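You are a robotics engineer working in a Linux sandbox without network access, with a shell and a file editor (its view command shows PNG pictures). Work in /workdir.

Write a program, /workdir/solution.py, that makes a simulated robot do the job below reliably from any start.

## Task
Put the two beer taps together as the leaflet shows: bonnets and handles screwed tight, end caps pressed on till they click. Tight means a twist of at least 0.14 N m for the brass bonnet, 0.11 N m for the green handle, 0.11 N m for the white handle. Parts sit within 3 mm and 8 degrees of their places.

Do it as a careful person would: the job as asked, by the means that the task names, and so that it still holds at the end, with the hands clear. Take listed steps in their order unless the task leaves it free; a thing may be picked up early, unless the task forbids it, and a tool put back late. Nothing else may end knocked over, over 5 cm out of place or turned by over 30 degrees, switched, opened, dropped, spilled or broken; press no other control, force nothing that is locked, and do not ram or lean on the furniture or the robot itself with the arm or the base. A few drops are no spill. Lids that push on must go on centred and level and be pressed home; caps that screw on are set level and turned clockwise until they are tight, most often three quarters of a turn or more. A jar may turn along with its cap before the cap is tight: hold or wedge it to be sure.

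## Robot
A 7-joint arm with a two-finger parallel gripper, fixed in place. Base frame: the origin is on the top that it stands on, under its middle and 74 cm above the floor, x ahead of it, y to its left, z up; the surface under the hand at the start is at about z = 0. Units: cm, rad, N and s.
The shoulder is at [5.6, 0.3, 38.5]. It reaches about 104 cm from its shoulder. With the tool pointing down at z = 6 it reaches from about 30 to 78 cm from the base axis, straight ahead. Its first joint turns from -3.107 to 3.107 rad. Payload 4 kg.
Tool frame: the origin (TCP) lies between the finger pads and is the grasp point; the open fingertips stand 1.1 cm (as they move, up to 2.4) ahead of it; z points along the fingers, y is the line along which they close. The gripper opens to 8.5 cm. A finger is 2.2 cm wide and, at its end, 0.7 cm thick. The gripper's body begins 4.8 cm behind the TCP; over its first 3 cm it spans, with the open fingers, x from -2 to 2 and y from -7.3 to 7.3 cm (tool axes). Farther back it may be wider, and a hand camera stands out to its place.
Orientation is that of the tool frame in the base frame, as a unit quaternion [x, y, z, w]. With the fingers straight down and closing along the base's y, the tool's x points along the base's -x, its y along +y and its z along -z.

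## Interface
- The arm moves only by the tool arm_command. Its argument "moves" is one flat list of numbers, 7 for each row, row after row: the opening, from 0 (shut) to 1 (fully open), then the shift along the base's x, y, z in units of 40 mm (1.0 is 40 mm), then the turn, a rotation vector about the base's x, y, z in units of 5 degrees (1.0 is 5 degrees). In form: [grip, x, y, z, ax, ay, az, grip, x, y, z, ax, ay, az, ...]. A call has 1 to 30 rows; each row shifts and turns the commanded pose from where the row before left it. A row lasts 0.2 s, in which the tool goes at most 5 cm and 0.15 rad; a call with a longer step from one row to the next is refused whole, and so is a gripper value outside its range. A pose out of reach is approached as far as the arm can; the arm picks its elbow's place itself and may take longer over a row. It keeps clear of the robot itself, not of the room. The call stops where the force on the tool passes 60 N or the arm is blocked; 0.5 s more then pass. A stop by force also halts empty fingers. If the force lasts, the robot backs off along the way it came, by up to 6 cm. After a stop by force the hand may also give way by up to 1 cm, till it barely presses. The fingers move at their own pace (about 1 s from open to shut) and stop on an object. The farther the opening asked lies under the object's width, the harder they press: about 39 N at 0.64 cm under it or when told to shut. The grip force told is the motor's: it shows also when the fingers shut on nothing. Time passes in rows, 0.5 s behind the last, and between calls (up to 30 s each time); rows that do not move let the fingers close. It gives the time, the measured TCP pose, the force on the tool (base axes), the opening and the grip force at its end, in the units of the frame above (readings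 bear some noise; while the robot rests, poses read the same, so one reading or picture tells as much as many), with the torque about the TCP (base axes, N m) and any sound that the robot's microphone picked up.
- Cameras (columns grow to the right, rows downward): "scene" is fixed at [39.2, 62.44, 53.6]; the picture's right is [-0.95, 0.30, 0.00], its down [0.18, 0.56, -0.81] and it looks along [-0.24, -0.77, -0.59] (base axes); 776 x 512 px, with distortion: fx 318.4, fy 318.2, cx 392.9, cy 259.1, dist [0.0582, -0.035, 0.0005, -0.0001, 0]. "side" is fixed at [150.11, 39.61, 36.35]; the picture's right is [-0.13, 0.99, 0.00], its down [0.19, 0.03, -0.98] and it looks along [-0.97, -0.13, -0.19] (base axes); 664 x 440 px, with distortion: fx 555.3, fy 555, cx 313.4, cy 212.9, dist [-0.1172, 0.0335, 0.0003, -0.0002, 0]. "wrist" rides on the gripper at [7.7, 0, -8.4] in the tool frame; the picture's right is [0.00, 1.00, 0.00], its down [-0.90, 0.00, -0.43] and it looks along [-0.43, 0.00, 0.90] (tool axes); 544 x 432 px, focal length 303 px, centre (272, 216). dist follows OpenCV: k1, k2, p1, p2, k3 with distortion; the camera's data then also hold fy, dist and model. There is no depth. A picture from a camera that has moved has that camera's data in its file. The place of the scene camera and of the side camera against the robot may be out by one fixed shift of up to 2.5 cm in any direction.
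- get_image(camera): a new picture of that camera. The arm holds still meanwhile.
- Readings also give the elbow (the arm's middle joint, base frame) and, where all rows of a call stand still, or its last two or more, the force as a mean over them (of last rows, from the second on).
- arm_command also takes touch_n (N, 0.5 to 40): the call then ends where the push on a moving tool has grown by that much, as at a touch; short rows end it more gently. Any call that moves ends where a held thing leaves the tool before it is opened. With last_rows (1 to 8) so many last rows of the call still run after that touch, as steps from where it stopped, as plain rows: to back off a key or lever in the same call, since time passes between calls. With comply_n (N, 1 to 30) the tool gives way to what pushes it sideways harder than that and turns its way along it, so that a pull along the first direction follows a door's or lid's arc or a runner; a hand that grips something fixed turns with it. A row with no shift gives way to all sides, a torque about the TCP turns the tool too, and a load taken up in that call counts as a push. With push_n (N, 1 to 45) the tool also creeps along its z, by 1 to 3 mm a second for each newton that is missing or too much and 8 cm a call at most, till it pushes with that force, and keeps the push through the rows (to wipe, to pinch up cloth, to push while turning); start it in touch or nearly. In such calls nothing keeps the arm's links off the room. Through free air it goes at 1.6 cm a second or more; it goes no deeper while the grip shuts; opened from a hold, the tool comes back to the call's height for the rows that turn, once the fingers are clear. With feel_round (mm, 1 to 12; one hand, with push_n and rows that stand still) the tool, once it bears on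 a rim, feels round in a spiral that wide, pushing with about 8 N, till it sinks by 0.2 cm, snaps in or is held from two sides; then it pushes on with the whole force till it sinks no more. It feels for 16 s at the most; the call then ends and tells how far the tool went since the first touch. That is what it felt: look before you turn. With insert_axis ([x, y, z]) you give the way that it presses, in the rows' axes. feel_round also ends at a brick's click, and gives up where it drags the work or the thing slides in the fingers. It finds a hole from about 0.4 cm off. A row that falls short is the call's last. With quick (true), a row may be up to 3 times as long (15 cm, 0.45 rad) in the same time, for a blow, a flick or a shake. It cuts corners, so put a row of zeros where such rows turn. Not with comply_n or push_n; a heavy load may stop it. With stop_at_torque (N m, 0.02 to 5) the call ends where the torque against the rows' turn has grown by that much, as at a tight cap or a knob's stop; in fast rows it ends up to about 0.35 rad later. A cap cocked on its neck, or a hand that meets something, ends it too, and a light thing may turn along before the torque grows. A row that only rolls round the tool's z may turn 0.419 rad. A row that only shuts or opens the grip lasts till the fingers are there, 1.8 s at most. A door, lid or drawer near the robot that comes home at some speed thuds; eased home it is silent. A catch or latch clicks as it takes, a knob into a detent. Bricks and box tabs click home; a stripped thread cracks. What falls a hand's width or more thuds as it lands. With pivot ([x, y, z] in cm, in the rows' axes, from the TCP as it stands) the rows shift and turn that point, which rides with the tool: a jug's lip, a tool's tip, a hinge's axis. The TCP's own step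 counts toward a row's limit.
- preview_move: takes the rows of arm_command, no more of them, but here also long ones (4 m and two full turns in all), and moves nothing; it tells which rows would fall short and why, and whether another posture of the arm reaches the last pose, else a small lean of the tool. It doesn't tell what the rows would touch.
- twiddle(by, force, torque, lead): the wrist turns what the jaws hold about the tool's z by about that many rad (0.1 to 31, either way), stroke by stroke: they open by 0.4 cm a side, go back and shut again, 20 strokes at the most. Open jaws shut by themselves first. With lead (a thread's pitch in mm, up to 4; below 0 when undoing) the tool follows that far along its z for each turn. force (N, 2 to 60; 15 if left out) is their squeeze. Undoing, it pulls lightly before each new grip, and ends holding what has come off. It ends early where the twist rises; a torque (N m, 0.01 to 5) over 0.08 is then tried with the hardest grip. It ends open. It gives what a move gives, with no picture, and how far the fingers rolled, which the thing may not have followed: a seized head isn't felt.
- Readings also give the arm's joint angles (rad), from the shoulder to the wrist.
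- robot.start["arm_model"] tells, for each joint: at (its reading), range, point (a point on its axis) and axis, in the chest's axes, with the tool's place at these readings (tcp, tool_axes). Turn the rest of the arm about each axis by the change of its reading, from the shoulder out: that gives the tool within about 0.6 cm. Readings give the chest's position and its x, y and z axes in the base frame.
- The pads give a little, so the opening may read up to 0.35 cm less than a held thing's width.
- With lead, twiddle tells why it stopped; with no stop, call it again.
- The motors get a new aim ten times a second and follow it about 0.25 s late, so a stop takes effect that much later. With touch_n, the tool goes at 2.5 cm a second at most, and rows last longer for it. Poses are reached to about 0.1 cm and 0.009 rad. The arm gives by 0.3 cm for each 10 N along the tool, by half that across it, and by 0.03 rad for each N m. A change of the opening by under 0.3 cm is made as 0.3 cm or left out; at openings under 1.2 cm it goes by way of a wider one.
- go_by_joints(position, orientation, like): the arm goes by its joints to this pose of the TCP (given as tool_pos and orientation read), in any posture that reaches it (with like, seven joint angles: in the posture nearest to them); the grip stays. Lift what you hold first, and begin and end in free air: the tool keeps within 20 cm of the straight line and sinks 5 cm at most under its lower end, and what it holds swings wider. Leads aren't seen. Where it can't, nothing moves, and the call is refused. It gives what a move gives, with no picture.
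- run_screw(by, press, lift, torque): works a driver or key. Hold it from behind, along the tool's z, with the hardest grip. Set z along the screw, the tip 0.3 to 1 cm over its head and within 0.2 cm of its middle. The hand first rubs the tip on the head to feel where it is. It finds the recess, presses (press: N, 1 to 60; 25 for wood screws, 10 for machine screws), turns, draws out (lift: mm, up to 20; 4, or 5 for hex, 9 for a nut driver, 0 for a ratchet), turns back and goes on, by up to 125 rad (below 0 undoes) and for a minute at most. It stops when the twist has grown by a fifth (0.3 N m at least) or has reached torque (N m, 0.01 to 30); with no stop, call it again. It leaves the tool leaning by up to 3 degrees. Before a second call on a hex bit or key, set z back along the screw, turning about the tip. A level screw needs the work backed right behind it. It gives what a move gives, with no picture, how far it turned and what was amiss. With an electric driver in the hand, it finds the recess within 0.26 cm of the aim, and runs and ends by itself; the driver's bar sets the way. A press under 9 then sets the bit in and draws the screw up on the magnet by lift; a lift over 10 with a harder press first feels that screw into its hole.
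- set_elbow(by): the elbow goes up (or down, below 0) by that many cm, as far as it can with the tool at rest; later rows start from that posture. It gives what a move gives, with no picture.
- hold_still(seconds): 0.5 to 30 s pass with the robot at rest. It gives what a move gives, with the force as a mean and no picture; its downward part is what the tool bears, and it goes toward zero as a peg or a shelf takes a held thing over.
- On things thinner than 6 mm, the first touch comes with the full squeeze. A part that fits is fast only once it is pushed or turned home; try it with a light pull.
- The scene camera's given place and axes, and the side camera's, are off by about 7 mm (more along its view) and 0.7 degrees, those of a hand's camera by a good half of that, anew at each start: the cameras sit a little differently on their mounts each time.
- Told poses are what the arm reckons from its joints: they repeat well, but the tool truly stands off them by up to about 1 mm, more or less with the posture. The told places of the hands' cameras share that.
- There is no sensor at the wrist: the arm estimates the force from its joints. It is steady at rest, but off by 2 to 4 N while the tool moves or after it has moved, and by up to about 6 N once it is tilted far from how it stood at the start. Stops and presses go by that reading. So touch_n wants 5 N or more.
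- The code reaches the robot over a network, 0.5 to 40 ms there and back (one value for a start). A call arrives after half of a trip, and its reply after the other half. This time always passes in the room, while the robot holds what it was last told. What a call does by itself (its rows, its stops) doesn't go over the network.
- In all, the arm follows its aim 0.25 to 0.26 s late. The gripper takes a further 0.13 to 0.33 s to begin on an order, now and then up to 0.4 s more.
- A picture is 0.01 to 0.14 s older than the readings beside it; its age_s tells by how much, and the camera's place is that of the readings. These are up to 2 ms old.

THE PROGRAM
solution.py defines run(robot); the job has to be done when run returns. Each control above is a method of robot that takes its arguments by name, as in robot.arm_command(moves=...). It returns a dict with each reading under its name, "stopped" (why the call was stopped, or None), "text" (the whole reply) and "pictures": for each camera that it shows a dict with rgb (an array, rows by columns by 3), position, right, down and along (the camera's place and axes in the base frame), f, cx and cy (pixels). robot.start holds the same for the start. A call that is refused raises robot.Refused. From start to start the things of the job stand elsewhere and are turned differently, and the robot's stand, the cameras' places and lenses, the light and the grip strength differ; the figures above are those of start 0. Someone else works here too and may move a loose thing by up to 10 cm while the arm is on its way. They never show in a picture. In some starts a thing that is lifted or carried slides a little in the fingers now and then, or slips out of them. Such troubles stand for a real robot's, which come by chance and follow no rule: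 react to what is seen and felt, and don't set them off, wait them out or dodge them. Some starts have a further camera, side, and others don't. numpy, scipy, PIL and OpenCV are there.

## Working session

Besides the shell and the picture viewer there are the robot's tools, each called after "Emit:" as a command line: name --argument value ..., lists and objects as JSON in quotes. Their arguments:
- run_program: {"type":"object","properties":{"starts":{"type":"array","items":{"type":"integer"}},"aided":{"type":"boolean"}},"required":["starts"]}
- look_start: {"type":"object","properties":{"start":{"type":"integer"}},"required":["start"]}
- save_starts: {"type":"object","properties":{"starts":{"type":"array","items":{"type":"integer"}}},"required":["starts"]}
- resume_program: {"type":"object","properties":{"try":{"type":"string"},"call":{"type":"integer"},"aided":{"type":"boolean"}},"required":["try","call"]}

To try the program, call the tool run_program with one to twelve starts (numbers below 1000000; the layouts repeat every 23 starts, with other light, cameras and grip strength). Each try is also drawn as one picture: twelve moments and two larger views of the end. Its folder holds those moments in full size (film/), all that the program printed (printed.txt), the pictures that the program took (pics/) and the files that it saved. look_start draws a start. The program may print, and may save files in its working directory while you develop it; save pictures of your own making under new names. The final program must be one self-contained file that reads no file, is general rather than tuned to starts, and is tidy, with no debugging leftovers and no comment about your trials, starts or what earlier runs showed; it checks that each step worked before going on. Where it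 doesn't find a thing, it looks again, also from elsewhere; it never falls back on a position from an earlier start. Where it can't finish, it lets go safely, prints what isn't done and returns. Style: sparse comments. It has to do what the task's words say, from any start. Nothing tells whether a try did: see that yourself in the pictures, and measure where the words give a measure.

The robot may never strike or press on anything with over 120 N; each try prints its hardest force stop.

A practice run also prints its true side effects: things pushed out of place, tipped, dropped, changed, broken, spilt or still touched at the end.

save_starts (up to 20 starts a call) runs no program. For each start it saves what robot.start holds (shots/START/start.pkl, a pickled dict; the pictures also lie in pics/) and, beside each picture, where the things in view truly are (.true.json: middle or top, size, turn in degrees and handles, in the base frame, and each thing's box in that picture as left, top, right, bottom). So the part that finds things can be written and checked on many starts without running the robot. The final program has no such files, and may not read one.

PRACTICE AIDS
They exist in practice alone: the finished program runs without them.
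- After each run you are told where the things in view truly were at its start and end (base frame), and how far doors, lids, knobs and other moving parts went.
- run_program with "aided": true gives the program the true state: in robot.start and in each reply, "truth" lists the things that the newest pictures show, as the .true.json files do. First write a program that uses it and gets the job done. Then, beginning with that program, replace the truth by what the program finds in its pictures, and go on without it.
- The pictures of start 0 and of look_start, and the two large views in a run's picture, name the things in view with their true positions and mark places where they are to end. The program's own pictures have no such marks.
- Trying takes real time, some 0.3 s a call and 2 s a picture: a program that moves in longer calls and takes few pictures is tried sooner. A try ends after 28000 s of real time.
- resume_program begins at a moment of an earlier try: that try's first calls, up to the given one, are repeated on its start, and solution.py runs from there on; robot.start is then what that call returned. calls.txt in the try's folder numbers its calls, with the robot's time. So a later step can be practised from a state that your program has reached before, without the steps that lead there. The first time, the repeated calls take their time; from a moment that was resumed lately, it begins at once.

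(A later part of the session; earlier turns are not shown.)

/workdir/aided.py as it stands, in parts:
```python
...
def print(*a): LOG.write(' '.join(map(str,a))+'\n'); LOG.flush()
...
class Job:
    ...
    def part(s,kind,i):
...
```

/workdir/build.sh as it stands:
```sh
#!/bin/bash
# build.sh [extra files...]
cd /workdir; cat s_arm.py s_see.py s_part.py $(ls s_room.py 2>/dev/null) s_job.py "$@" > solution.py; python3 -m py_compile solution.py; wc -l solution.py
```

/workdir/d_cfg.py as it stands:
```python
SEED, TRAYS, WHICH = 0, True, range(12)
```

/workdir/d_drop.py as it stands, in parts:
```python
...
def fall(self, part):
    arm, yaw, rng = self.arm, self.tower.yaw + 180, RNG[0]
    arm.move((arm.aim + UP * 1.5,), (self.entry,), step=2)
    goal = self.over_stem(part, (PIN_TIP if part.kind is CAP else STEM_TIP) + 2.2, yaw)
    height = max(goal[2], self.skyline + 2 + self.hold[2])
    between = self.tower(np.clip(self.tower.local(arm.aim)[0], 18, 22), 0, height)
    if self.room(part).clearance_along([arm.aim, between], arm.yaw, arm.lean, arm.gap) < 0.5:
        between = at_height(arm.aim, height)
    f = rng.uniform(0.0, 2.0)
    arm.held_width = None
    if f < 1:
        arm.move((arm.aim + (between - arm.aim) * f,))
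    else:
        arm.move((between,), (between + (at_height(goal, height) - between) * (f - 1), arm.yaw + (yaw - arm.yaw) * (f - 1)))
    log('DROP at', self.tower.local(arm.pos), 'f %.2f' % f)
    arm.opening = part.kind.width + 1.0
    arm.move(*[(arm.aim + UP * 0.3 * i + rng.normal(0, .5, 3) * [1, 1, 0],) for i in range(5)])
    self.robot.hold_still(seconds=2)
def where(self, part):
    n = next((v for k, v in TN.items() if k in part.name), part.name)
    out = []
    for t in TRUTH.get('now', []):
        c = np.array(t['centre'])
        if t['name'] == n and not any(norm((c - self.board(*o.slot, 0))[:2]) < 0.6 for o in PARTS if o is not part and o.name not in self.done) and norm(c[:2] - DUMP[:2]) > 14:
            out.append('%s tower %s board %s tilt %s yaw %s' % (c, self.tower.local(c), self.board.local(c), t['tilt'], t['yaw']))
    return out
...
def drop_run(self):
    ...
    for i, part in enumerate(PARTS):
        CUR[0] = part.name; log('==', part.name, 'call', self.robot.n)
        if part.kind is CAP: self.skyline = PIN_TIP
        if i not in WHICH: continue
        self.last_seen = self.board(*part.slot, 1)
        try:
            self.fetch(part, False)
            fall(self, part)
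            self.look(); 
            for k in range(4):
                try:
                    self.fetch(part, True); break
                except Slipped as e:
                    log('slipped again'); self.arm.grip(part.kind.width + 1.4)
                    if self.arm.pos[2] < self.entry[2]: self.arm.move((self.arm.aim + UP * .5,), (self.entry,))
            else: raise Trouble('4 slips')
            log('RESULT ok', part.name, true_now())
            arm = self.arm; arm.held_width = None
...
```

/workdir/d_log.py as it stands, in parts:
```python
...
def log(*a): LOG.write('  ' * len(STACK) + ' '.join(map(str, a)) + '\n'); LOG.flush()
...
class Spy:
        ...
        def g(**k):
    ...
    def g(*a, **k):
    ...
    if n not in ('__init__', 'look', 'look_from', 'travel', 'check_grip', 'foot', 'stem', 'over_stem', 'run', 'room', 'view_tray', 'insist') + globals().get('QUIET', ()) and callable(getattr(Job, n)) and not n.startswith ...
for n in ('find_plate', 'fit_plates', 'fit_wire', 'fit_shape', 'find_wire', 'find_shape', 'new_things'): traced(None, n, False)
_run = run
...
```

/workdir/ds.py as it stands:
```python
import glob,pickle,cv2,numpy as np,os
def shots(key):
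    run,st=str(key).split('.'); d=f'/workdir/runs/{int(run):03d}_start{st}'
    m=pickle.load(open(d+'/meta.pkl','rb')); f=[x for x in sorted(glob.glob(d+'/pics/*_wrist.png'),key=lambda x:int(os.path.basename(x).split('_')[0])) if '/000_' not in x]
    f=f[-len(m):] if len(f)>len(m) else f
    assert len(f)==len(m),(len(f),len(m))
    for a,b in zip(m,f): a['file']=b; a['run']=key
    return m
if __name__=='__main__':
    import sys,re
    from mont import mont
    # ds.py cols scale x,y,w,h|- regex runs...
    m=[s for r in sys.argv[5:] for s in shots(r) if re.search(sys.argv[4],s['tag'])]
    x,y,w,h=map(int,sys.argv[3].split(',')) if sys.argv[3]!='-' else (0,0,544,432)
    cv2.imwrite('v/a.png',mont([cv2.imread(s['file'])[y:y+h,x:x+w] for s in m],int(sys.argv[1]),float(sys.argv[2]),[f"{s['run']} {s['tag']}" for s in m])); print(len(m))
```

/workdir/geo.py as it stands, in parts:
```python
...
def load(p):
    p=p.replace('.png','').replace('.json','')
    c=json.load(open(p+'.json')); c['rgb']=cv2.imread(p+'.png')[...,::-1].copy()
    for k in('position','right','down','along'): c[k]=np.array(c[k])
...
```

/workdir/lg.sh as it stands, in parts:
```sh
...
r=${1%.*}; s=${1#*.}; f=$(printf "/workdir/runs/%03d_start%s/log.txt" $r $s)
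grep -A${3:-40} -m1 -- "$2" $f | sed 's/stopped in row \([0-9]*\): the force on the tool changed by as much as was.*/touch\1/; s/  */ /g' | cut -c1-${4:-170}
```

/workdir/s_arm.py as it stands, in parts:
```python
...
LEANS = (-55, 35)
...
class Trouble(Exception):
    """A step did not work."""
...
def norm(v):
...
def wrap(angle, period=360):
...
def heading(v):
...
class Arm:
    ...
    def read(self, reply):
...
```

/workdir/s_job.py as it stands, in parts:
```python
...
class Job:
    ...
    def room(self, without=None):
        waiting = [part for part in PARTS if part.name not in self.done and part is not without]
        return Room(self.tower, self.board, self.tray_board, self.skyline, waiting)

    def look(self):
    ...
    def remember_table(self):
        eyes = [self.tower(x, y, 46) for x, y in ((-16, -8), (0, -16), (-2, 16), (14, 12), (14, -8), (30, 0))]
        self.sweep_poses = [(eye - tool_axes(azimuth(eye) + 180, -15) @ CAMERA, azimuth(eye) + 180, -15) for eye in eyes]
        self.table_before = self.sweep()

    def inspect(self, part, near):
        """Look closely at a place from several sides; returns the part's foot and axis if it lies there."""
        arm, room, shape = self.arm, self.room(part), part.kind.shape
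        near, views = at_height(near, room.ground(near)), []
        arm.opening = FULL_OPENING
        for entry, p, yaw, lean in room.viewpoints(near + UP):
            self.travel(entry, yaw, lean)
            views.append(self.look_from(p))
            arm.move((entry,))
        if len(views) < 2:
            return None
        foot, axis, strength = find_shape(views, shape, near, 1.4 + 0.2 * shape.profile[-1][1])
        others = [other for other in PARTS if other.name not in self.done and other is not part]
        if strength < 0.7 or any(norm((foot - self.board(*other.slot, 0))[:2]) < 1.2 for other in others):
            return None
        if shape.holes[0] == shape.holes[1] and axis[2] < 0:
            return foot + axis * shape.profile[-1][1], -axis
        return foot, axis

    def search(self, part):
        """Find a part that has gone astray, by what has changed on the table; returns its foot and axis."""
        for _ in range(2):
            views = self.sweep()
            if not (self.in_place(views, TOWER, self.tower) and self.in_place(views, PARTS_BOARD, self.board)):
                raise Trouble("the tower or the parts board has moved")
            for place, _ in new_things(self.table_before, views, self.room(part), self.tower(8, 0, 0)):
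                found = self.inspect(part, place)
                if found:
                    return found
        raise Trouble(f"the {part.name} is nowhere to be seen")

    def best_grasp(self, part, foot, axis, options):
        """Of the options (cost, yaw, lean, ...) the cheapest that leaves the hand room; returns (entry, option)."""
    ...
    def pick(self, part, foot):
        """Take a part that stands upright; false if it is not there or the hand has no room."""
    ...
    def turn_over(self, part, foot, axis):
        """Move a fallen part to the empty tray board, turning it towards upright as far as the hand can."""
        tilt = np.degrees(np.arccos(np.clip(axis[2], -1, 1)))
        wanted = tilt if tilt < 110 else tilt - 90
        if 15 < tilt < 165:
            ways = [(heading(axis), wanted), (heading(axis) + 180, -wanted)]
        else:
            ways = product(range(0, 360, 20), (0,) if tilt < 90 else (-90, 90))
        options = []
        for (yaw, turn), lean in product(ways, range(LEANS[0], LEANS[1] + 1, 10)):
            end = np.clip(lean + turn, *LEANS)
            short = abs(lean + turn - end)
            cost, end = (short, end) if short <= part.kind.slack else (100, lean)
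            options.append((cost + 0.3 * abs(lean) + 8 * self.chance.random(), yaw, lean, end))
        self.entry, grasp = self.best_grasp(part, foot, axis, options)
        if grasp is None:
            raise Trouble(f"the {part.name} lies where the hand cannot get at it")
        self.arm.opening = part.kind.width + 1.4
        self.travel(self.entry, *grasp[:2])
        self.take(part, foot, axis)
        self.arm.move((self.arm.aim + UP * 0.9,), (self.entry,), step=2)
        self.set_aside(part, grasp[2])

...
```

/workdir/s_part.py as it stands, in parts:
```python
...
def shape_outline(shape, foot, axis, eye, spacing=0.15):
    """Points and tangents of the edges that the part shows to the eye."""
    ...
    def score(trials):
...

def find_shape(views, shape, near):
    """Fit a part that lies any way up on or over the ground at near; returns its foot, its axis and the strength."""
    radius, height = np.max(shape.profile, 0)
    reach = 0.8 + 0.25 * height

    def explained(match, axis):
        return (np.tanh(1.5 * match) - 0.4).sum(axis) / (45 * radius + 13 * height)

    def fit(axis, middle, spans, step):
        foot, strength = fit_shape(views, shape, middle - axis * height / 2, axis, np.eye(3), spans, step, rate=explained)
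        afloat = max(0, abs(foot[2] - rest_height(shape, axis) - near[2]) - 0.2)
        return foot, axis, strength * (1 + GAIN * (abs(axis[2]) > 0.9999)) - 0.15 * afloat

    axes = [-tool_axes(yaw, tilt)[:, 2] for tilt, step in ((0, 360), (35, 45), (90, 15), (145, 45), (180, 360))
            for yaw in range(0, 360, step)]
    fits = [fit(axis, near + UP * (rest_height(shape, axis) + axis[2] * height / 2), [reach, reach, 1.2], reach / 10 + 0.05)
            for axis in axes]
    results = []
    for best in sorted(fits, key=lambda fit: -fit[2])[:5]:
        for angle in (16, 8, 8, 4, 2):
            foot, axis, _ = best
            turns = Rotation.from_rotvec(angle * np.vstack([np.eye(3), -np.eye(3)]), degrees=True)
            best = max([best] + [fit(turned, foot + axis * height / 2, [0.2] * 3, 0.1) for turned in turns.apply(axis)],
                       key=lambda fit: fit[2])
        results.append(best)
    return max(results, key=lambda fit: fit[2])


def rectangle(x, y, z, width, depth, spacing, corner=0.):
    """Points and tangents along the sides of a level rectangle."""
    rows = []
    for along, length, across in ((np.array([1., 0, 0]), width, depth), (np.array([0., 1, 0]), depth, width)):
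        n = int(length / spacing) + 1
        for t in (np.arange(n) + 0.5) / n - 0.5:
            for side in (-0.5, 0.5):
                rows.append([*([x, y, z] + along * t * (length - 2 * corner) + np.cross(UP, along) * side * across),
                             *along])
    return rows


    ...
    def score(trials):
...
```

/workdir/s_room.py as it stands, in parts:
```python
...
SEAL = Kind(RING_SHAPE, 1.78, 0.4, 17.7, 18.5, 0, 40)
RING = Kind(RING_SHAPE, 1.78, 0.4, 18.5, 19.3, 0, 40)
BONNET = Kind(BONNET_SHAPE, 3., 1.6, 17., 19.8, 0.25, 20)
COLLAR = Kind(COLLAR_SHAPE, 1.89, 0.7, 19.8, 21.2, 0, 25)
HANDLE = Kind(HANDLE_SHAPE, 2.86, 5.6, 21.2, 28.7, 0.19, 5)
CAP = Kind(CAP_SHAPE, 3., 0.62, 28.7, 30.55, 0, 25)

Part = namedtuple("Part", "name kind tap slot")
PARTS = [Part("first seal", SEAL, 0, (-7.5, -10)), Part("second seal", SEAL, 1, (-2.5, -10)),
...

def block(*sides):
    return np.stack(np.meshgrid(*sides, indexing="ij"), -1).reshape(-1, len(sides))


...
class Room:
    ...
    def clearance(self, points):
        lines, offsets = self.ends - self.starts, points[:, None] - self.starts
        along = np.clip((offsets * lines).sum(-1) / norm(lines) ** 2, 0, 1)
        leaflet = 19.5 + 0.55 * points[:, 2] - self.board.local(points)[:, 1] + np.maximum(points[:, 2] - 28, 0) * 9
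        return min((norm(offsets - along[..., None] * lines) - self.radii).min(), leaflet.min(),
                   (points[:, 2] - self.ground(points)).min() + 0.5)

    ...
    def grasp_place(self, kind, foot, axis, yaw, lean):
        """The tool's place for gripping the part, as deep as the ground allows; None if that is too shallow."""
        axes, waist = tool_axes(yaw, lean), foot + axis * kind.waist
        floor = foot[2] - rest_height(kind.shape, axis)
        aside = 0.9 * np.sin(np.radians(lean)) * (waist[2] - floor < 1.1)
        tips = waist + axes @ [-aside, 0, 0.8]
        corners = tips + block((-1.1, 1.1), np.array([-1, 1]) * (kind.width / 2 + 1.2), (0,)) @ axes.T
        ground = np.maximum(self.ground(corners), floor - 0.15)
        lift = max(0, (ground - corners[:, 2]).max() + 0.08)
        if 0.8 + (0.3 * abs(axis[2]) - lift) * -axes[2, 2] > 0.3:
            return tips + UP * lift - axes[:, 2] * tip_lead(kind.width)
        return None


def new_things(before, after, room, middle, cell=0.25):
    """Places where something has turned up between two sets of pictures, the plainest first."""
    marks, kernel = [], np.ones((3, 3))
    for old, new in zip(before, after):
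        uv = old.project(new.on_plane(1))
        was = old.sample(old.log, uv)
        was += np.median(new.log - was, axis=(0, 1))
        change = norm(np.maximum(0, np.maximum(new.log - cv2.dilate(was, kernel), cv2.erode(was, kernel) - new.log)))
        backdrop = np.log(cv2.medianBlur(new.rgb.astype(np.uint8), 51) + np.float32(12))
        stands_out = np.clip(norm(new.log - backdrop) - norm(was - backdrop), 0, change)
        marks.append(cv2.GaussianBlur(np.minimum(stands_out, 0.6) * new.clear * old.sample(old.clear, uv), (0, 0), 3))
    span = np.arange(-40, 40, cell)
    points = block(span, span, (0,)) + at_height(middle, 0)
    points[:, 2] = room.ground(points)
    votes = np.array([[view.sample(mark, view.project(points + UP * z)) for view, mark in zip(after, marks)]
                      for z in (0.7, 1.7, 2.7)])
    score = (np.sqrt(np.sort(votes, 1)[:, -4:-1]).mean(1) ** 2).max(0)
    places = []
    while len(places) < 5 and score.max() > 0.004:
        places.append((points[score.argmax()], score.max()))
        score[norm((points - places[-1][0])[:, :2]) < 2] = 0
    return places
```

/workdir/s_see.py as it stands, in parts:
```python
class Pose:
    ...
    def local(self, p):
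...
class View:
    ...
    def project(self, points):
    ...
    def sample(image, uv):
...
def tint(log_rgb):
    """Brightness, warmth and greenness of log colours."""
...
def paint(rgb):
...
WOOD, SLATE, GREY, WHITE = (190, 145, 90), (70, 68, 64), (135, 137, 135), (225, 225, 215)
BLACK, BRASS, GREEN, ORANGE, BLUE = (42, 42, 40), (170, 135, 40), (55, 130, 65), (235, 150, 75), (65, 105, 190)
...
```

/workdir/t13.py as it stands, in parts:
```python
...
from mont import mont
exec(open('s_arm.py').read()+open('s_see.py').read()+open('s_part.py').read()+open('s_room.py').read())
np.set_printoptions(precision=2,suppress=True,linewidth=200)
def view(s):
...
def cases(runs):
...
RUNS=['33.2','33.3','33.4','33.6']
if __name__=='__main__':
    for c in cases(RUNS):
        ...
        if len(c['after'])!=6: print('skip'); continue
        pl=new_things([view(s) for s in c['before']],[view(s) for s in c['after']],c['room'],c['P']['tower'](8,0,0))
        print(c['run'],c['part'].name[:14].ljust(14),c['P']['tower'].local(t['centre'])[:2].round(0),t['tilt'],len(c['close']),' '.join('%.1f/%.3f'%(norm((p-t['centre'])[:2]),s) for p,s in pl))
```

```bash
cd /workdir && python3 - <<'E'
s=open('s_part.py').read()
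s=s.replace("(1 + GAIN * (abs(axis[2]) > 0.9999))","(1.15 if abs(axis[2]) > 0.9999 else 1)").replace("(45 * radius + 13 * height)","(60 * radius + 6 * height)")
s=s.replace('''def rectangle(x, y''','''def tint_of(views, shape, foot, axis):
    """The part's typical tint, taken a little inside its outline."""
    middle = foot + axis * shape.profile[-1][1] / 2
    inside = [view.project(0.8 * shape_outline(shape, foot, axis, view.eye)[0] + 0.2 * middle) for view in views]
    return np.median(np.vstack([tint(view.sample(view.log, uv)) for view, uv in zip(views, inside)]), 0)


def rectangle(x, y''')
open('s_part.py','w').write(s)
s=open('s_room.py').read()
old=s[s.index('Part = namedtuple'):s.index('def block(')]
new='''Part = namedtuple("Part", "name kind colour tap slot")
PARTS = [Part("first seal", SEAL, BLACK, 0, (-7.5, -10)), Part("second seal", SEAL, BLACK, 1, (-2.5, -10)),
         Part("first friction ring", RING, WHITE, 0, (2.5, -10)), Part("second friction ring", RING, WHITE, 1, (7.5, -10)),
         Part("first bonnet", BONNET, BRASS, 0, (-5, 2)), Part("second bonnet", BONNET, BRASS, 1, (5, 2)),
         Part("first collar", COLLAR, GREY, 0, (-7.5, -4.5)), Part("second collar", COLLAR, GREY, 1, (-2.5, -4.5)),
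         Part("green handle", HANDLE, GREEN, 0, (5, 9)), Part("white handle", HANDLE, WHITE, 1, (-5, 9)),
         Part("orange cap", CAP, ORANGE, 0, (2.5, -4.5)), Part("blue cap", CAP, BLUE, 1, (7.5, -4.5))]


def has_colour(views, part, foot, axis):
    """Tell the part from those of the same shape."""
    seen = tint_of(views, part.kind.shape, foot, axis)
    colours = [other.colour for other in PARTS if other.kind.shape is part.kind.shape]
    return min(colours, key=lambda colour: norm(seen - paint(colour))) == part.colour


'''
s=s.replace(old,new)
s=s.replace('def new_things(before, after, room, middle, cell=0.25):\n    """Places where something has turned up','def new_things(before, after, room, middle, size, cell=0.25):\n    """Places where something of this size has turned up')
old=s[s.index("    places = []\n    while len(places) < 5"):]
new='''    score = cv2.GaussianBlur(score.reshape(len(span), -1), (0, 0), 0.3 * size / cell).ravel()
    places = []
    while len(places) < 4:
        places.append((points[score.argmax()], score.max()))
        score[norm((points - places[-1][0])[:, :2]) < 1.5 + 0.6 * size] = 0
    return places
'''
s=s.replace(old,new)
open('s_room.py','w').write(s)
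s=open('t13.py').read()
s=s.replace("c['P']['tower'](8,0,0))","c['P']['tower'](12,0,0),c['part'].kind.shape.profile[-1][1])")
open('t13.py','w').write(s)
E
python3 t13.py | grep -v "seal\|frict"
cat > t15.py <<'E'
import t13
from t13 import *
import multiprocessing as mp
def work(c):
    t=c['t']; V=[view(s) for s in c['close']]; part=c['part']; shape=part.kind.shape
    near=new_things([view(s) for s in c['before']],[view(s) for s in c['after']],c['room'],c['P']['tower'](12,0,0),shape.profile[-1][1])[0][0]
    if norm((near-t['centre'])[:2])>3: near=t['near']
    foot,axis,st=find_shape(V,shape,near)
    seen=tint_of(V,shape,foot,axis)
    cols={o.colour for o in PARTS if o.kind.shape is shape}
    return dict(run=c['run'],part=PARTS.index(part),foot=foot,axis=axis,st=st,err=norm(foot+axis*shape.profile[-1][1]/2-t['centre']),ok=has_colour(V,part,foot,axis),d=sorted(round(float(norm(seen-paint(k))),2) for k in cols),tilt=t['tilt'])
if __name__=='__main__':
    cv2.setNumThreads(1)
    C=[c for c in cases(RUNS) if len(c['close'])>1]
    with mp.Pool(2) as P: R=P.map(work,C)
    pickle.dump(R,open('fits.pkl','wb'))
    for r in R: print(r['run'],PARTS[r['part']].name[:14],'e%.2f s%.2f t%d/%d'%(r['err'],r['st'],np.degrees(np.arccos(np.clip(r['axis'][2],-1,1))),r['tilt']),r['ok'],r['d'])
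E
OMP_NUM_THREADS=1 python3 t15.py
```

```text
33.2 first bonnet   [19.  1.] 0 3 0.4/0.416 3.0/0.037 3.4/0.034 3.1/0.031
33.2 second bonnet  [13. -1.] 63 3 0.4/0.288 2.8/0.078 3.2/0.054 3.1/0.035
33.2 first collar   [17. -1.] 0 3 7.6/0.575 0.3/0.347 8.0/0.197 7.8/0.182
33.2 second collar  [5. 5.] 90 3 0.8/0.177 1.5/0.077 10.0/0.043 11.0/0.037
33.2 green handle   [46. 17.] 84 2 55.5/0.019 46.2/0.017 3.2/0.014 39.8/0.012
33.2 white handle   [19.  6.] 0 3 1.2/0.143 18.0/0.029 22.6/0.019 5.5/0.018
33.2 orange cap     [29. -4.] 0 3 0.4/0.469 2.8/0.064 2.5/0.061 2.4/0.038
33.2 blue cap       [13.  8.] 180 3 0.5/0.451 2.3/0.101 2.2/0.072 3.1/0.047
33.3 first bonnet   [24.  9.] 90 3 0.5/0.502 2.7/0.059 3.5/0.057 3.4/0.055
33.3 second bonnet  [16.  3.] 90 3 0.7/0.471 2.9/0.071 2.7/0.062 3.9/0.053
33.3 first collar   [22.  0.] 0 3 0.4/0.465 2.2/0.073 18.0/0.064 20.7/0.059
33.3 green handle   [13.  4.] 85 3 2.4/0.066 4.0/0.026 15.5/0.025 21.3/0.018
33.3 white handle   [ 22. -12.] 96 3 0.3/0.211 6.6/0.057 6.3/0.039 19.4/0.032
33.3 orange cap     [27. -5.] 180 3 0.5/0.458 3.0/0.138 2.6/0.064 22.0/0.054
33.4 first bonnet   [-14.  20.] 171 3 0.6/0.470 2.6/0.132 3.9/0.125 3.4/0.073
33.4 second bonnet  [23.  1.] 0 3 0.2/0.507 3.2/0.059 3.4/0.055 3.3/0.032
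33.4 first collar   [19.  1.] 0 3 0.0/0.398 2.4/0.060 2.3/0.021 20.4/0.021
33.4 green handle   [27. 12.] 100 3 1.7/0.097 4.7/0.040 29.0/0.019 34.6/0.015
33.4 white handle   [17. -3.] 85 3 0.3/0.264 6.2/0.055 6.7/0.037 6.4/0.032
33.4 orange cap     [12.  3.] 156 3 0.1/0.241 4.8/0.129 2.8/0.096 7.4/0.078
33.4 blue cap       [26. -2.] 0 3 0.3/0.462 2.3/0.112 2.5/0.066 2.7/0.044
33.6 second bonnet  [28. 11.] 0 3 0.9/0.136 10.5/0.087 30.2/0.040 34.3/0.024
33.6 first collar   [15. -1.] 90 3 0.3/0.303 11.0/0.055 14.9/0.048 12.9/0.037
33.6 second collar  [14. -1.] 90 3 0.1/0.297 2.3/0.122 10.4/0.040 8.6/0.032
33.6 green handle   [35. 28.] 84 3 45.9/0.019 51.3/0.016 2.4/0.012 54.4/0.011
33.6 white handle   [20.  2.] 85 3 0.0/0.258 6.5/0.079 6.4/0.052 6.5/0.039
33.6 orange cap     [14.  1.] 180 3 4.0/0.262 0.8/0.260 2.0/0.162 12.8/0.051
33.6 blue cap       [8. 2.] 180 3 0.4/0.494 2.5/0.133 2.6/0.132 4.5/0.064multiprocessing.pool.RemoteTraceback: 
"""
Traceback (most recent call last):
  File "/workdir/t15.py", line 11, in work
    return dict(run=c['run'],part=PARTS.index(part),foot=foot,axis=axis,st=st,err=norm(foot+axis*shape.profile[-1][1]/2-t['centre']),ok=has_colour(V,part,foot,axis),d=sorted(round(float(norm(seen-paint(k))),2) for k in cols),tilt=t['tilt'])
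                                                                                                                                        ~~~~~~~~~~^^^^^^^^^^^^^^^^^^
  File "<string>", line 619, in has_colour
ValueError: min() iterable argument is empty
"""

The above exception was the direct cause of the following exception:

Traceback (most recent call last):
  File "/workdir/t15.py", line 15, in <module>
    with mp.Pool(2) as P: R=P.map(work,C)
                            ~~~~~^^^^^^^^
ValueError: min() iterable argument is empty
```

```bash
cd /workdir && sed -i 's/if other.kind.shape is part.kind.shape/if other.kind.shape == part.kind.shape/' s_room.py && sed -i 's/o.kind.shape is shape/o.kind.shape==shape/' t15.py && OMP_NUM_THREADS=1 python3 t15.py
```

```text
33.2 first seal e0.07 s0.80 t0/0 True [0.02, 0.88]
33.2 second seal e0.08 s0.69 t91/90 True [0.27, 1.16]
33.2 first friction e0.14 s1.07 t180/0 True [0.09, 0.81]
33.2 second frictio e0.08 s0.95 t0/0 True [0.03, 0.87]
33.2 first bonnet e0.09 s0.79 t0/0 True [0.55]
33.2 second bonnet e0.10 s0.59 t65/63 True [0.47]
33.2 first collar e0.11 s0.68 t180/0 True [0.27]
33.2 second collar e0.25 s0.49 t88/90 True [0.25]
33.2 green handle e0.12 s0.64 t86/84 True [0.24, 0.97]
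33.2 white handle e0.09 s0.53 t0/0 True [0.26, 1.0]
33.2 orange cap e0.13 s0.59 t0/0 True [0.16, 2.13]
33.2 blue cap e0.06 s0.44 t180/180 True [0.27, 1.75]
33.3 first seal e0.12 s0.89 t0/180 True [0.08, 0.81]
33.3 second seal e0.18 s0.70 t0/0 True [0.02, 0.87]
33.3 first friction e0.16 s0.91 t0/180 True [0.03, 0.86]
33.3 second frictio e0.14 s0.90 t0/0 True [0.02, 0.87]
33.3 first bonnet e0.20 s0.60 t90/90 True [0.39]
33.3 second bonnet e0.15 s0.69 t88/90 True [0.37]
33.3 first collar e0.11 s0.67 t180/0 True [0.3]
33.3 green handle e0.11 s0.51 t84/85 True [0.11, 1.08]
33.3 white handle e0.19 s0.52 t96/96 True [0.05, 1.08]
33.3 orange cap e0.17 s0.65 t180/180 True [0.24, 1.81]
33.4 first seal e0.08 s0.44 t0/0 True [0.12, 0.87]
33.4 second seal e0.17 s0.97 t0/0 True [0.09, 0.86]
33.4 first friction e0.09 s1.08 t0/180 True [0.17, 0.81]
33.4 first bonnet e0.08 s0.50 t168/171 True [0.48]
33.4 second bonnet e0.16 s0.74 t0/0 True [0.46]
33.4 first collar e0.13 s0.61 t179/0 True [0.29]
33.4 green handle e0.18 s0.42 t99/100 True [0.24, 1.06]
33.4 white handle e0.13 s0.53 t86/85 True [0.1, 1.05]
33.4 orange cap e0.05 s0.57 t155/156 True [0.28, 2.26]
33.4 blue cap e0.09 s0.54 t0/0 True [0.18, 1.9]
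33.6 first seal e0.16 s0.92 t180/0 True [0.04, 0.86]
33.6 second seal e0.05 s0.84 t157/26 True [0.05, 0.85]
33.6 first friction e0.16 s0.94 t0/180 True [0.02, 0.87]
33.6 second frictio e0.03 s0.65 t88/90 True [0.08, 0.8]
33.6 second bonnet e0.13 s0.77 t0/0 True [0.31]
33.6 first collar e0.08 s0.47 t88/90 True [0.29]
33.6 second collar e1.54 s0.24 t92/90 True [0.21]
33.6 green handle e0.18 s0.60 t85/84 True [0.31, 0.9]
33.6 white handle e0.09 s0.63 t85/85 True [0.08, 1.06]
33.6 orange cap e0.12 s0.62 t180/180 True [0.23, 2.19]
33.6 blue cap e0.07 s0.69 t180/180 True [0.1, 2.0]
```

```bash
cd /workdir && python3 - <<'E'
s=open('s_job.py').read()
s=s.replace("find_shape(views, shape, near, 1.4 + 0.2 * shape.profile[-1][1])","find_shape(views, shape, near)")
s=s.replace("""        if strength < 0.7 or any(norm((foot - self.board(*other.slot, 0))[:2]) < 1.2 for other in others):
            return None
""","""        taken = any(norm((foot - self.board(*other.slot, 0))[:2]) < 1.2 for other in others)
        if strength < 0.33 or taken or not has_colour(views, part, foot, axis):
            return None
""")
s=s.replace("""            for place, _ in new_things(self.table_before, views, self.room(part), self.tower(8, 0, 0)):
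""","""            size = part.kind.shape.profile[-1][1]
            for place, _ in new_things(self.table_before, views, self.room(part), self.tower(14, 0, 0), size):
""")
s=s.replace("""((-16, -8), (0, -16), (-2, 16), (14, 12), (14, -8), (30, 0))]
""","""((-16, -8), (0, -16), (-2, 16), (14, 12), (14, -8))]
        eyes += [self.board(x, y, 46) for x, y in ((6, -4), (14, 10), (4, 18))]
""")
open('s_job.py','w').write(s)
E
cat > t16.py <<'E'
import t13
from t13 import *
exec(open('s_job.py').read(),t13.__dict__)
from t13 import Job
class Stop(Exception): pass
F=pickle.load(open('fits.pkl','rb'))
C=[c for c in cases(RUNS) if len(c['close'])>1]
for c,f in zip(C,F):
    j=Job.__new__(Job); j.tower,j.board,j.tray_board=(c['P'][k] for k in('tower','board','tray_board')); j.done=c['after'][0]['done']; j.skyline=c['after'][0]['skyline']; j.chance=np.random.default_rng(0)
    class A: pass
    j.arm=A()
    got=[]
    def bg(*a):
        r=Job.best_grasp(j,*a); got.append(r); raise Stop
    j.best_grasp=bg
    part=c['part']; foot,axis=f['foot'],f['axis']; sh=part.kind.shape
    if sh.holes[0]==sh.holes[1] and axis[2]<0: foot,axis=foot+axis*sh.profile[-1][1],-axis
    t0=time.time()
    if axis[2]>np.cos(np.radians(9)):
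        try: j.pick(part,foot)
        except Stop: pass
    if not got or got[0][0] is None:
        try: j.turn_over(part,foot,axis)
        except Stop: pass
    tilt=np.degrees(np.arccos(np.clip(axis[2],-1,1)))
    print(c['run'],part.name[:14].ljust(14),j.tower.local(foot).round(1),'tilt %d head %d'%(tilt,wrap(heading(axis)-j.tower.yaw)),[None if g[1] is None else (round(g[1][0]-j.tower.yaw),*[round(float(x)) for x in g[1][1:]]) for g in got],'%.0fs'%(time.time()-t0))
E
OMP_NUM_THREADS=1 python3 t16.py
```

```text
33.2 first seal     [10.3  0.3  1.2] tilt 0 head -46 [None, (194, 35, 35)] 7s
33.2 second seal    [13.4 -4.   0.8] tilt 88 head 126 [None] 0s
33.2 first friction [-2.5  0.   1.3] tilt 0 head -46 [None, None] 2s
33.2 second frictio [28.6 -6.7  1. ] tilt 0 head -46 [None, (94, -25, -25)] 4s
33.2 first bonnet   [18.7  0.5  1. ] tilt 0 head -46 [(204, 0)] 0s
33.2 second bonnet  [11.8 -0.8  1.3] tilt 65 head -19 [(161, 15, -50)] 0s
33.2 first collar   [17.1 -1.2  1. ] tilt 0 head -22 [(127, 0)] 0s
33.2 second collar  [4.3 4.5 2.3] tilt 88 head 84 [None] 1s
33.2 green handle   [41.8 17.   1. ] tilt 86 head -5 [None] 0s
33.2 white handle   [18.6  6.   1. ] tilt 0 head 133 [(164, 0)] 0s
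33.2 orange cap     [28.8 -4.1  1.1] tilt 0 head 133 [(158, -4)] 0s
33.2 blue cap       [12.7  8.3  1.9] tilt 180 head 149 [(194, 25, -55)] 0s
33.3 first seal     [24.1 -2.5  1. ] tilt 0 head -40 [(191, 0)] 1s
33.3 second seal    [25.8  6.8  1. ] tilt 0 head -40 [(214, 0)] 0s
33.3 first friction [24.2 -0.5  1. ] tilt 0 head 139 [(162, 0)] 0s
33.3 second frictio [ 8.6 -0.3  1.1] tilt 0 head -40 [None, None] 5s
33.3 first bonnet   [23.8 10.6  2.5] tilt 90 head -89 [(90, 35, -55)] 0s
33.3 second bonnet  [16.1  1.5  1.5] tilt 88 head 95 [(275, -5, -5)] 0s
33.3 first collar   [21.8  0.5  1.1] tilt 0 head -16 [(103, 0)] 0s
33.3 green handle   [11.9  0.4  0.9] tilt 84 head 74 [None] 0s
33.3 white handle   [22.5 -7.9  2.2] tilt 96 head -99 [(80, -5, -5)] 0s
33.3 orange cap     [27.1 -4.8  2.8] tilt 180 head 139 [(19, 35, -55)] 0s
33.4 first seal     [ 1.  -0.3  1.2] tilt 0 head 132 [None, None] 2s
33.4 second seal    [19.  -8.2  0.9] tilt 0 head -47 [(212, 0)] 0s
33.4 first friction [-0.9  1.2  1.2] tilt 0 head 132 [None, None] 10s
33.4 first bonnet   [-14.2  19.4   4.2] tilt 168 head 122 [None] 6s
33.4 second bonnet  [23.1  0.4  0.9] tilt 0 head -47 [(161, 0)] 0s
33.4 first collar   [18.9  0.8  1. ] tilt 0 head -47 [(145, 0)] 0s
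33.4 green handle   [26.8  7.9  2.5] tilt 99 head 83 [(264, -5, -5)] 0s
33.4 white handle   [14.2 -0.3  2. ] tilt 86 head -41 [(139, 5, 5)] 0s
33.4 orange cap     [12.4  3.1  2.6] tilt 155 head -92 [(87, 35, -31)] 0s
33.4 blue cap       [25.7 -2.5  1. ] tilt 0 head -47 [(144, 0)] 0s
33.6 first seal     [17.7 -0.8  0.9] tilt 0 head -19 [(161, 0)] 0s
33.6 second seal    [24.  -0.1  1.3] tilt 22 head 72 [(253, -5, -27)] 0s
33.6 first friction [20.5 -1.6  0.9] tilt 0 head 144 [(161, 0)] 0s
33.6 second frictio [26.4 -0.1  1.9] tilt 88 head 3 [(184, -5, -55)] 0s
33.6 second bonnet  [28.5 11.2  1. ] tilt 0 head -35 [(173, 0)] 0s
33.6 first collar   [15.3 -1.4  0.8] tilt 88 head 139 [None] 0s
33.6 second collar  [14.9 -2.   0.7] tilt 87 head 77 [None] 0s
33.6 green handle   [31.4 27.9  1. ] tilt 85 head 4 [(185, -15, -15)] 0s
33.6 white handle   [16.5  2.8  2. ] tilt 85 head -13 [(166, -25, -25)] 0s
33.6 orange cap     [14.3  1.3  1.9] tilt 180 head 144 [(204, 25, -55)] 0s
33.6 blue cap       [8.5 1.6 3.1] tilt 180 head 144 [None] 11s
```

```bash
cd /workdir && grep -H "left the tool" runs/02[2-8]_*/log.txt | grep -v "gap 0.4 \|gap 0.[0-4][0-9]* " | sed 's/  */ /g; s/stopped in row/row/; s/: the held.*//; s/runs.//; s/.log.txt//' | cut -c1-120 | head -30; python3 - <<'E'
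import re,glob,numpy as np
n=0
for f in sorted(glob.glob('/workdir/runs/02[678]_*/log.txt')):
    cur=None;last=None;out=[]
    for l in open(f):
        if l.startswith('=='): cur=l.split('call')[0][3:].strip(); last=None
        m=re.match(r'\s*(pick|carry|feel_foot) -> .*rel \[\s*([-\d.]+)\s+([-\d.]+)\s+([-\d.]+)',l)
        if m:
            r=np.array(list(map(float,m.groups()[1:])))
            if m[1]=='pick': n+=1
            elif last is not None and np.linalg.norm(r-last)>0.2: out.append('%s@%s %s'%(cur[:13],m[1],(r-last).round(1)))
            last=r
    print(f[14:25],out)
print(n)
E
```

```text
023_start5:!! GO [61.73 22.34 35.39] heard: thud row 12
025_start0: #97 arm {} [55.65 5.49 8.05] F [0.7, -0.4, 0.3] gap 1.41 row 2
026_start0: #213 arm {} [77.65 28.36 8.52] F [0.6, 0.6, -1.2] gap 1.08 row 3
026_start10: #252 arm {} [67.83 35.48 9.15] F [1.9, 1.0, 2.0] gap 1.93 row 3
027_start13: #161 arm {} [48.31 4.36 22.87] F [1.4, 1.9, -0.3] gap 1.28 row 1
026_start0/ []
026_start10 []
026_start11 ['white handle@carry [ 0.2 -0.  -0.3]']
026_start12 []
027_start11 ['white handle@carry [ 0.   0.  -0.4]']
027_start12 ['green handle@carry [-0.4 -0.  -0.3]']
027_start13 ['white handle@carry [0.  0.1 0.4]']
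027_start14 []
027_start15 []
027_start16 []
027_start17 []
027_start18 []
028_start17 []
028_start19 []
157
```

```bash
cd /workdir && python3 - <<'E'
s=open('s_room.py').read()
s=s.replace("""        if 0.8 + (0.3 * abs(axis[2]) - lift) * -axes[2, 2] > 0.3:
""","""        if lift * -axes[2, 2] < 0.7 + 0.1 * abs(axis[2]) + 0.45 * abs(axis @ axes[:, 1]):
""")
s=s.replace("""        leaflet = 19.5 + 0.55 * points[:, 2] - self.board.local(points)[:, 1] + np.maximum(points[:, 2] - 28, 0) * 9
""","""        x, y, z = self.board.local(points).T
        leaflet = np.max([19.5 + 0.55 * z - y, z - 29, -14 - x], 0)
""")
open('s_room.py','w').write(s)
s=open('s_job.py').read()
s=s.replace("if part.name not in self.done and part is not without]","if part.name not in self.done and part.name != without]")
s=s.replace("self.room(part)","self.room(part.name)")
s=s.replace("""        self.entry, grasp = self.best_grasp(part, foot, axis, options)
        if grasp is None:
            raise Trouble(f"the {part.name} lies where""","""        self.entry, grasp = self.best_grasp(part, foot, axis, options)
        if grasp is None and abs(tilt - 90) < 20 and part.kind is not HANDLE:
            length = part.kind.shape.profile[-1][1]
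            part = part._replace(kind=part.kind._replace(width=length, waist=length / 2))
            by_its_faces = [(abs(lean), heading(axis) + side, lean, lean) for lean in leans for side in (90, -90)]
            self.entry, grasp = self.best_grasp(part, foot, axis, by_its_faces)
        if grasp is None:
            raise Trouble(f"the {part.name} lies where""")
s=s.replace("""        options = []
        for (yaw, turn), lean in product(ways, range(LEANS[0], LEANS[1] + 1, 10)):""","""        options, leans = [], range(LEANS[0], LEANS[1] + 1, 10)
        for (yaw, turn), lean in product(ways, leans):""")
open('s_job.py','w').write(s)
s=open('t16.py').read()
s=s.replace("r=Job.best_grasp(j,*a); got.append(r); raise Stop","r=Job.best_grasp(j,*a); got.append(r)\n        if r[0] is not None: raise Stop\n        return r").replace("except Stop: pass","except (Stop,t13.Trouble): pass")
open('t16.py','w').write(s)
for f in ('d_drop.py','d_collect.py'):
    s=open(f).read().replace("self.room(part)","self.room(part.name)"); open(f,'w').write(s)
E
OMP_NUM_THREADS=1 python3 t16.py | grep None
```

```text
33.2 first seal     [10.3  0.3  1.2] tilt 0 head -46 [None, (194, 35, 35)] 7s
33.2 second seal    [13.4 -4.   0.8] tilt 88 head 126 [None, (217, 25, 25)] 0s
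33.2 first friction [-2.5  0.   1.3] tilt 0 head -46 [None, None] 2s
33.2 second frictio [28.6 -6.7  1. ] tilt 0 head -46 [None, (94, -25, -25)] 3s
33.2 second collar  [4.3 4.5 2.3] tilt 88 head 84 [None, None] 1s
33.2 green handle   [41.8 17.   1. ] tilt 86 head -5 [None] 0s
33.3 second frictio [ 8.6 -0.3  1.1] tilt 0 head -40 [None, None] 4s
33.3 green handle   [11.9  0.4  0.9] tilt 84 head 74 [None] 0s
33.4 first seal     [ 1.  -0.3  1.2] tilt 0 head 132 [None, None] 1s
33.4 first friction [-0.9  1.2  1.2] tilt 0 head 132 [None, None] 10s
33.6 first collar   [15.3 -1.4  0.8] tilt 88 head 139 [None, (229, -5, -5)] 0s
33.6 blue cap       [8.5 1.6 3.1] tilt 180 head 144 [None] 12s
```

```bash
cd /workdir && sed -i 's/f = rng.uniform(0.0, 2.0)/f = rng.uniform(*FRANGE)/' d_drop.py && echo "SEED, TRAYS, WHICH, FRANGE = 1, True, range(12), (0.4, 1.45)" > d_cfg.py && python3 - <<'E'
s=open('/workdir/d_drop.py').read()
s=s.replace("            self.look(); \n","            self.look(); log('WHERE', where(self, part))\n")
open('/workdir/d_drop.py','w').write(s)
s=open('/workdir/d_log.py').read()
s=s.replace("'find_shape', 'new_things')","'find_shape', 'new_things', 'has_colour')")
open('/workdir/d_log.py','w').write(s)
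E
./build.sh d_log.py d_drop.py d_cfg.py
```

```text
1396 solution.py
```

Emit:
run_program --starts '[7,9]' --aided true

```text
start 7: the program ran to its end; ended at 2354 s after 1236 calls; force stops 0; side effects: tap ring1 on the floor; tap bonnet1 on the floor; tap bonnet2 on the floor; tap collar2 on the floor; tap bonnet1 was dropped, not set down; tap bonnet2 was dropped, not set down; picture: runs/034_start7/film.png
truly, at the start (base frame, cm): tap tower middle [46.9, 11.4, 11.2], turned 47.0 degrees; drip pan middle [32.0, -11.9, 2.1], turned 47.0 degrees; drip grid middle [22.8, -3.4, 3.1], turned 47.0 degrees; rubber seal middle [67.5, 18.1, 1.4], turned 45.0 degrees; friction ring middle [74.6, 25.1, 1.4], turned 45.0 degrees; steel collar middle [63.6, 21.9, 1.7], turned 45.0 degrees; rubber seal middle [71.1, 21.6, 1.4], turned 45.0 degrees; friction ring middle [78.1, 28.7, 1.4], turned 45.0 degrees; steel collar middle [67.2, 25.5, 1.7], turned 45.0 degrees; brass bonnet middle [60.8, 28.3, 2.4], turned 45.0 degrees; green handle middle [62.9, 40.3, 5.1], turned 45.0 degrees; orange end cap middle [70.7, 29.0, 1.9], turned 45.0 degrees; brass bonnet middle [67.9, 35.4, 2.4], turned 45.0 degrees; white handle middle [55.8, 33.3, 5.1], turned 45.0 degrees; blue end cap middle [74.2, 32.6, 1.9], turned 45.0 degrees; left curtain middle [14.2, 59.9, 43.4], slid to 64.46 (shut 0.0, open 80.6)
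truly, at the end (base frame, cm): 
truly, parts that move: left curtain slides from 0 (shut) to 806 (open) mm: 644.6 at the start, 644.6 to 644.6 on the way, 644.6 at the end; brown carton left bottom flap turns from 90 (shut) to 0 (open) degrees: 0 at the start, 0 to 0 on the way, 0 at the end

start 9: the program ran to its end; ended at 2704 s after 1365 calls; force stops 0; side effects: tap seal1 on the floor; tap ring1 on the floor; tap bonnet1 on the floor; tap handle green on the floor; tap seal2 on the floor; tap ring2 on the floor; picture: runs/034_start9/film.png
truly, at the start (base frame, cm): tap tower middle [50.8, 8.5, 11.2], turned 56.0 degrees; drip pan middle [34.9, -13.5, 2.1], turned 57.0 degrees; drip grid middle [24.4, -6.7, 3.1], turned 57.0 degrees; rubber seal middle [67.5, 18.1, 1.4], turned 45.0 degrees; friction ring middle [74.6, 25.1, 1.4], turned 45.0 degrees; steel collar middle [63.6, 21.9, 1.7], turned 45.0 degrees; rubber seal middle [71.1, 21.6, 1.4], turned 45.0 degrees; friction ring middle [78.1, 28.7, 1.4], turned 45.0 degrees; steel collar middle [67.2, 25.5, 1.7], turned 45.0 degrees; brass bonnet middle [60.8, 28.3, 2.4], turned 45.0 degrees; green handle middle [62.9, 40.3, 5.1], turned 45.0 degrees; orange end cap middle [70.7, 29.0, 1.9], turned 45.0 degrees; brass bonnet middle [67.9, 35.4, 2.4], turned 45.0 degrees; white handle middle [55.8, 33.3, 5.1], turned 45.0 degrees; blue end cap middle [74.2, 32.6, 1.9], turned 45.0 degrees; drip tray board middle [29.4, -10.0, 1.1], turned 57.0 degrees
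truly, at the end (base frame, cm): tap tower middle [50.8, 8.5, 11.2], turned 56.0 degrees; drip pan middle [55.7, 5.2, 2.3], turned 56.0 degrees; drip grid middle [55.6, 5.2, 3.8], turned 56.0 degrees; rubber seal middle [25.3, 16.2, -73.1], turned -99.0 degrees; friction ring middle [20.4, -51.5, -73.1], turned 52.0 degrees; steel collar middle [35.1, -14.9, 1.9], turned 18.0 degrees; rubber seal middle [30.7, -9.6, -73.1], turned -49.0 degrees; friction ring middle [28.5, -48.3, -73.6], turned 13.0 degrees; steel collar middle [23.7, -37.1, -73.3], turned -94.0 degrees; brass bonnet middle [4.5, -42.1, -72.6], turned -50.0 degrees; green handle middle [6.1, -38.8, -72.6], turned 62.0 degrees; orange end cap middle [14.6, -37.0, 0.9], turned -33.0 degrees; brass bonnet middle [9.2, -42.6, -72.6], turned -40.0 degrees; white handle middle [31.3, -12.8, 2.4], turned -4.0 degrees; blue end cap middle [33.5, -15.7, 3.5], turned -41.0 degrees; tap leaflet middle [52.9, 59.0, 13.3], turned 45.0 degrees
```

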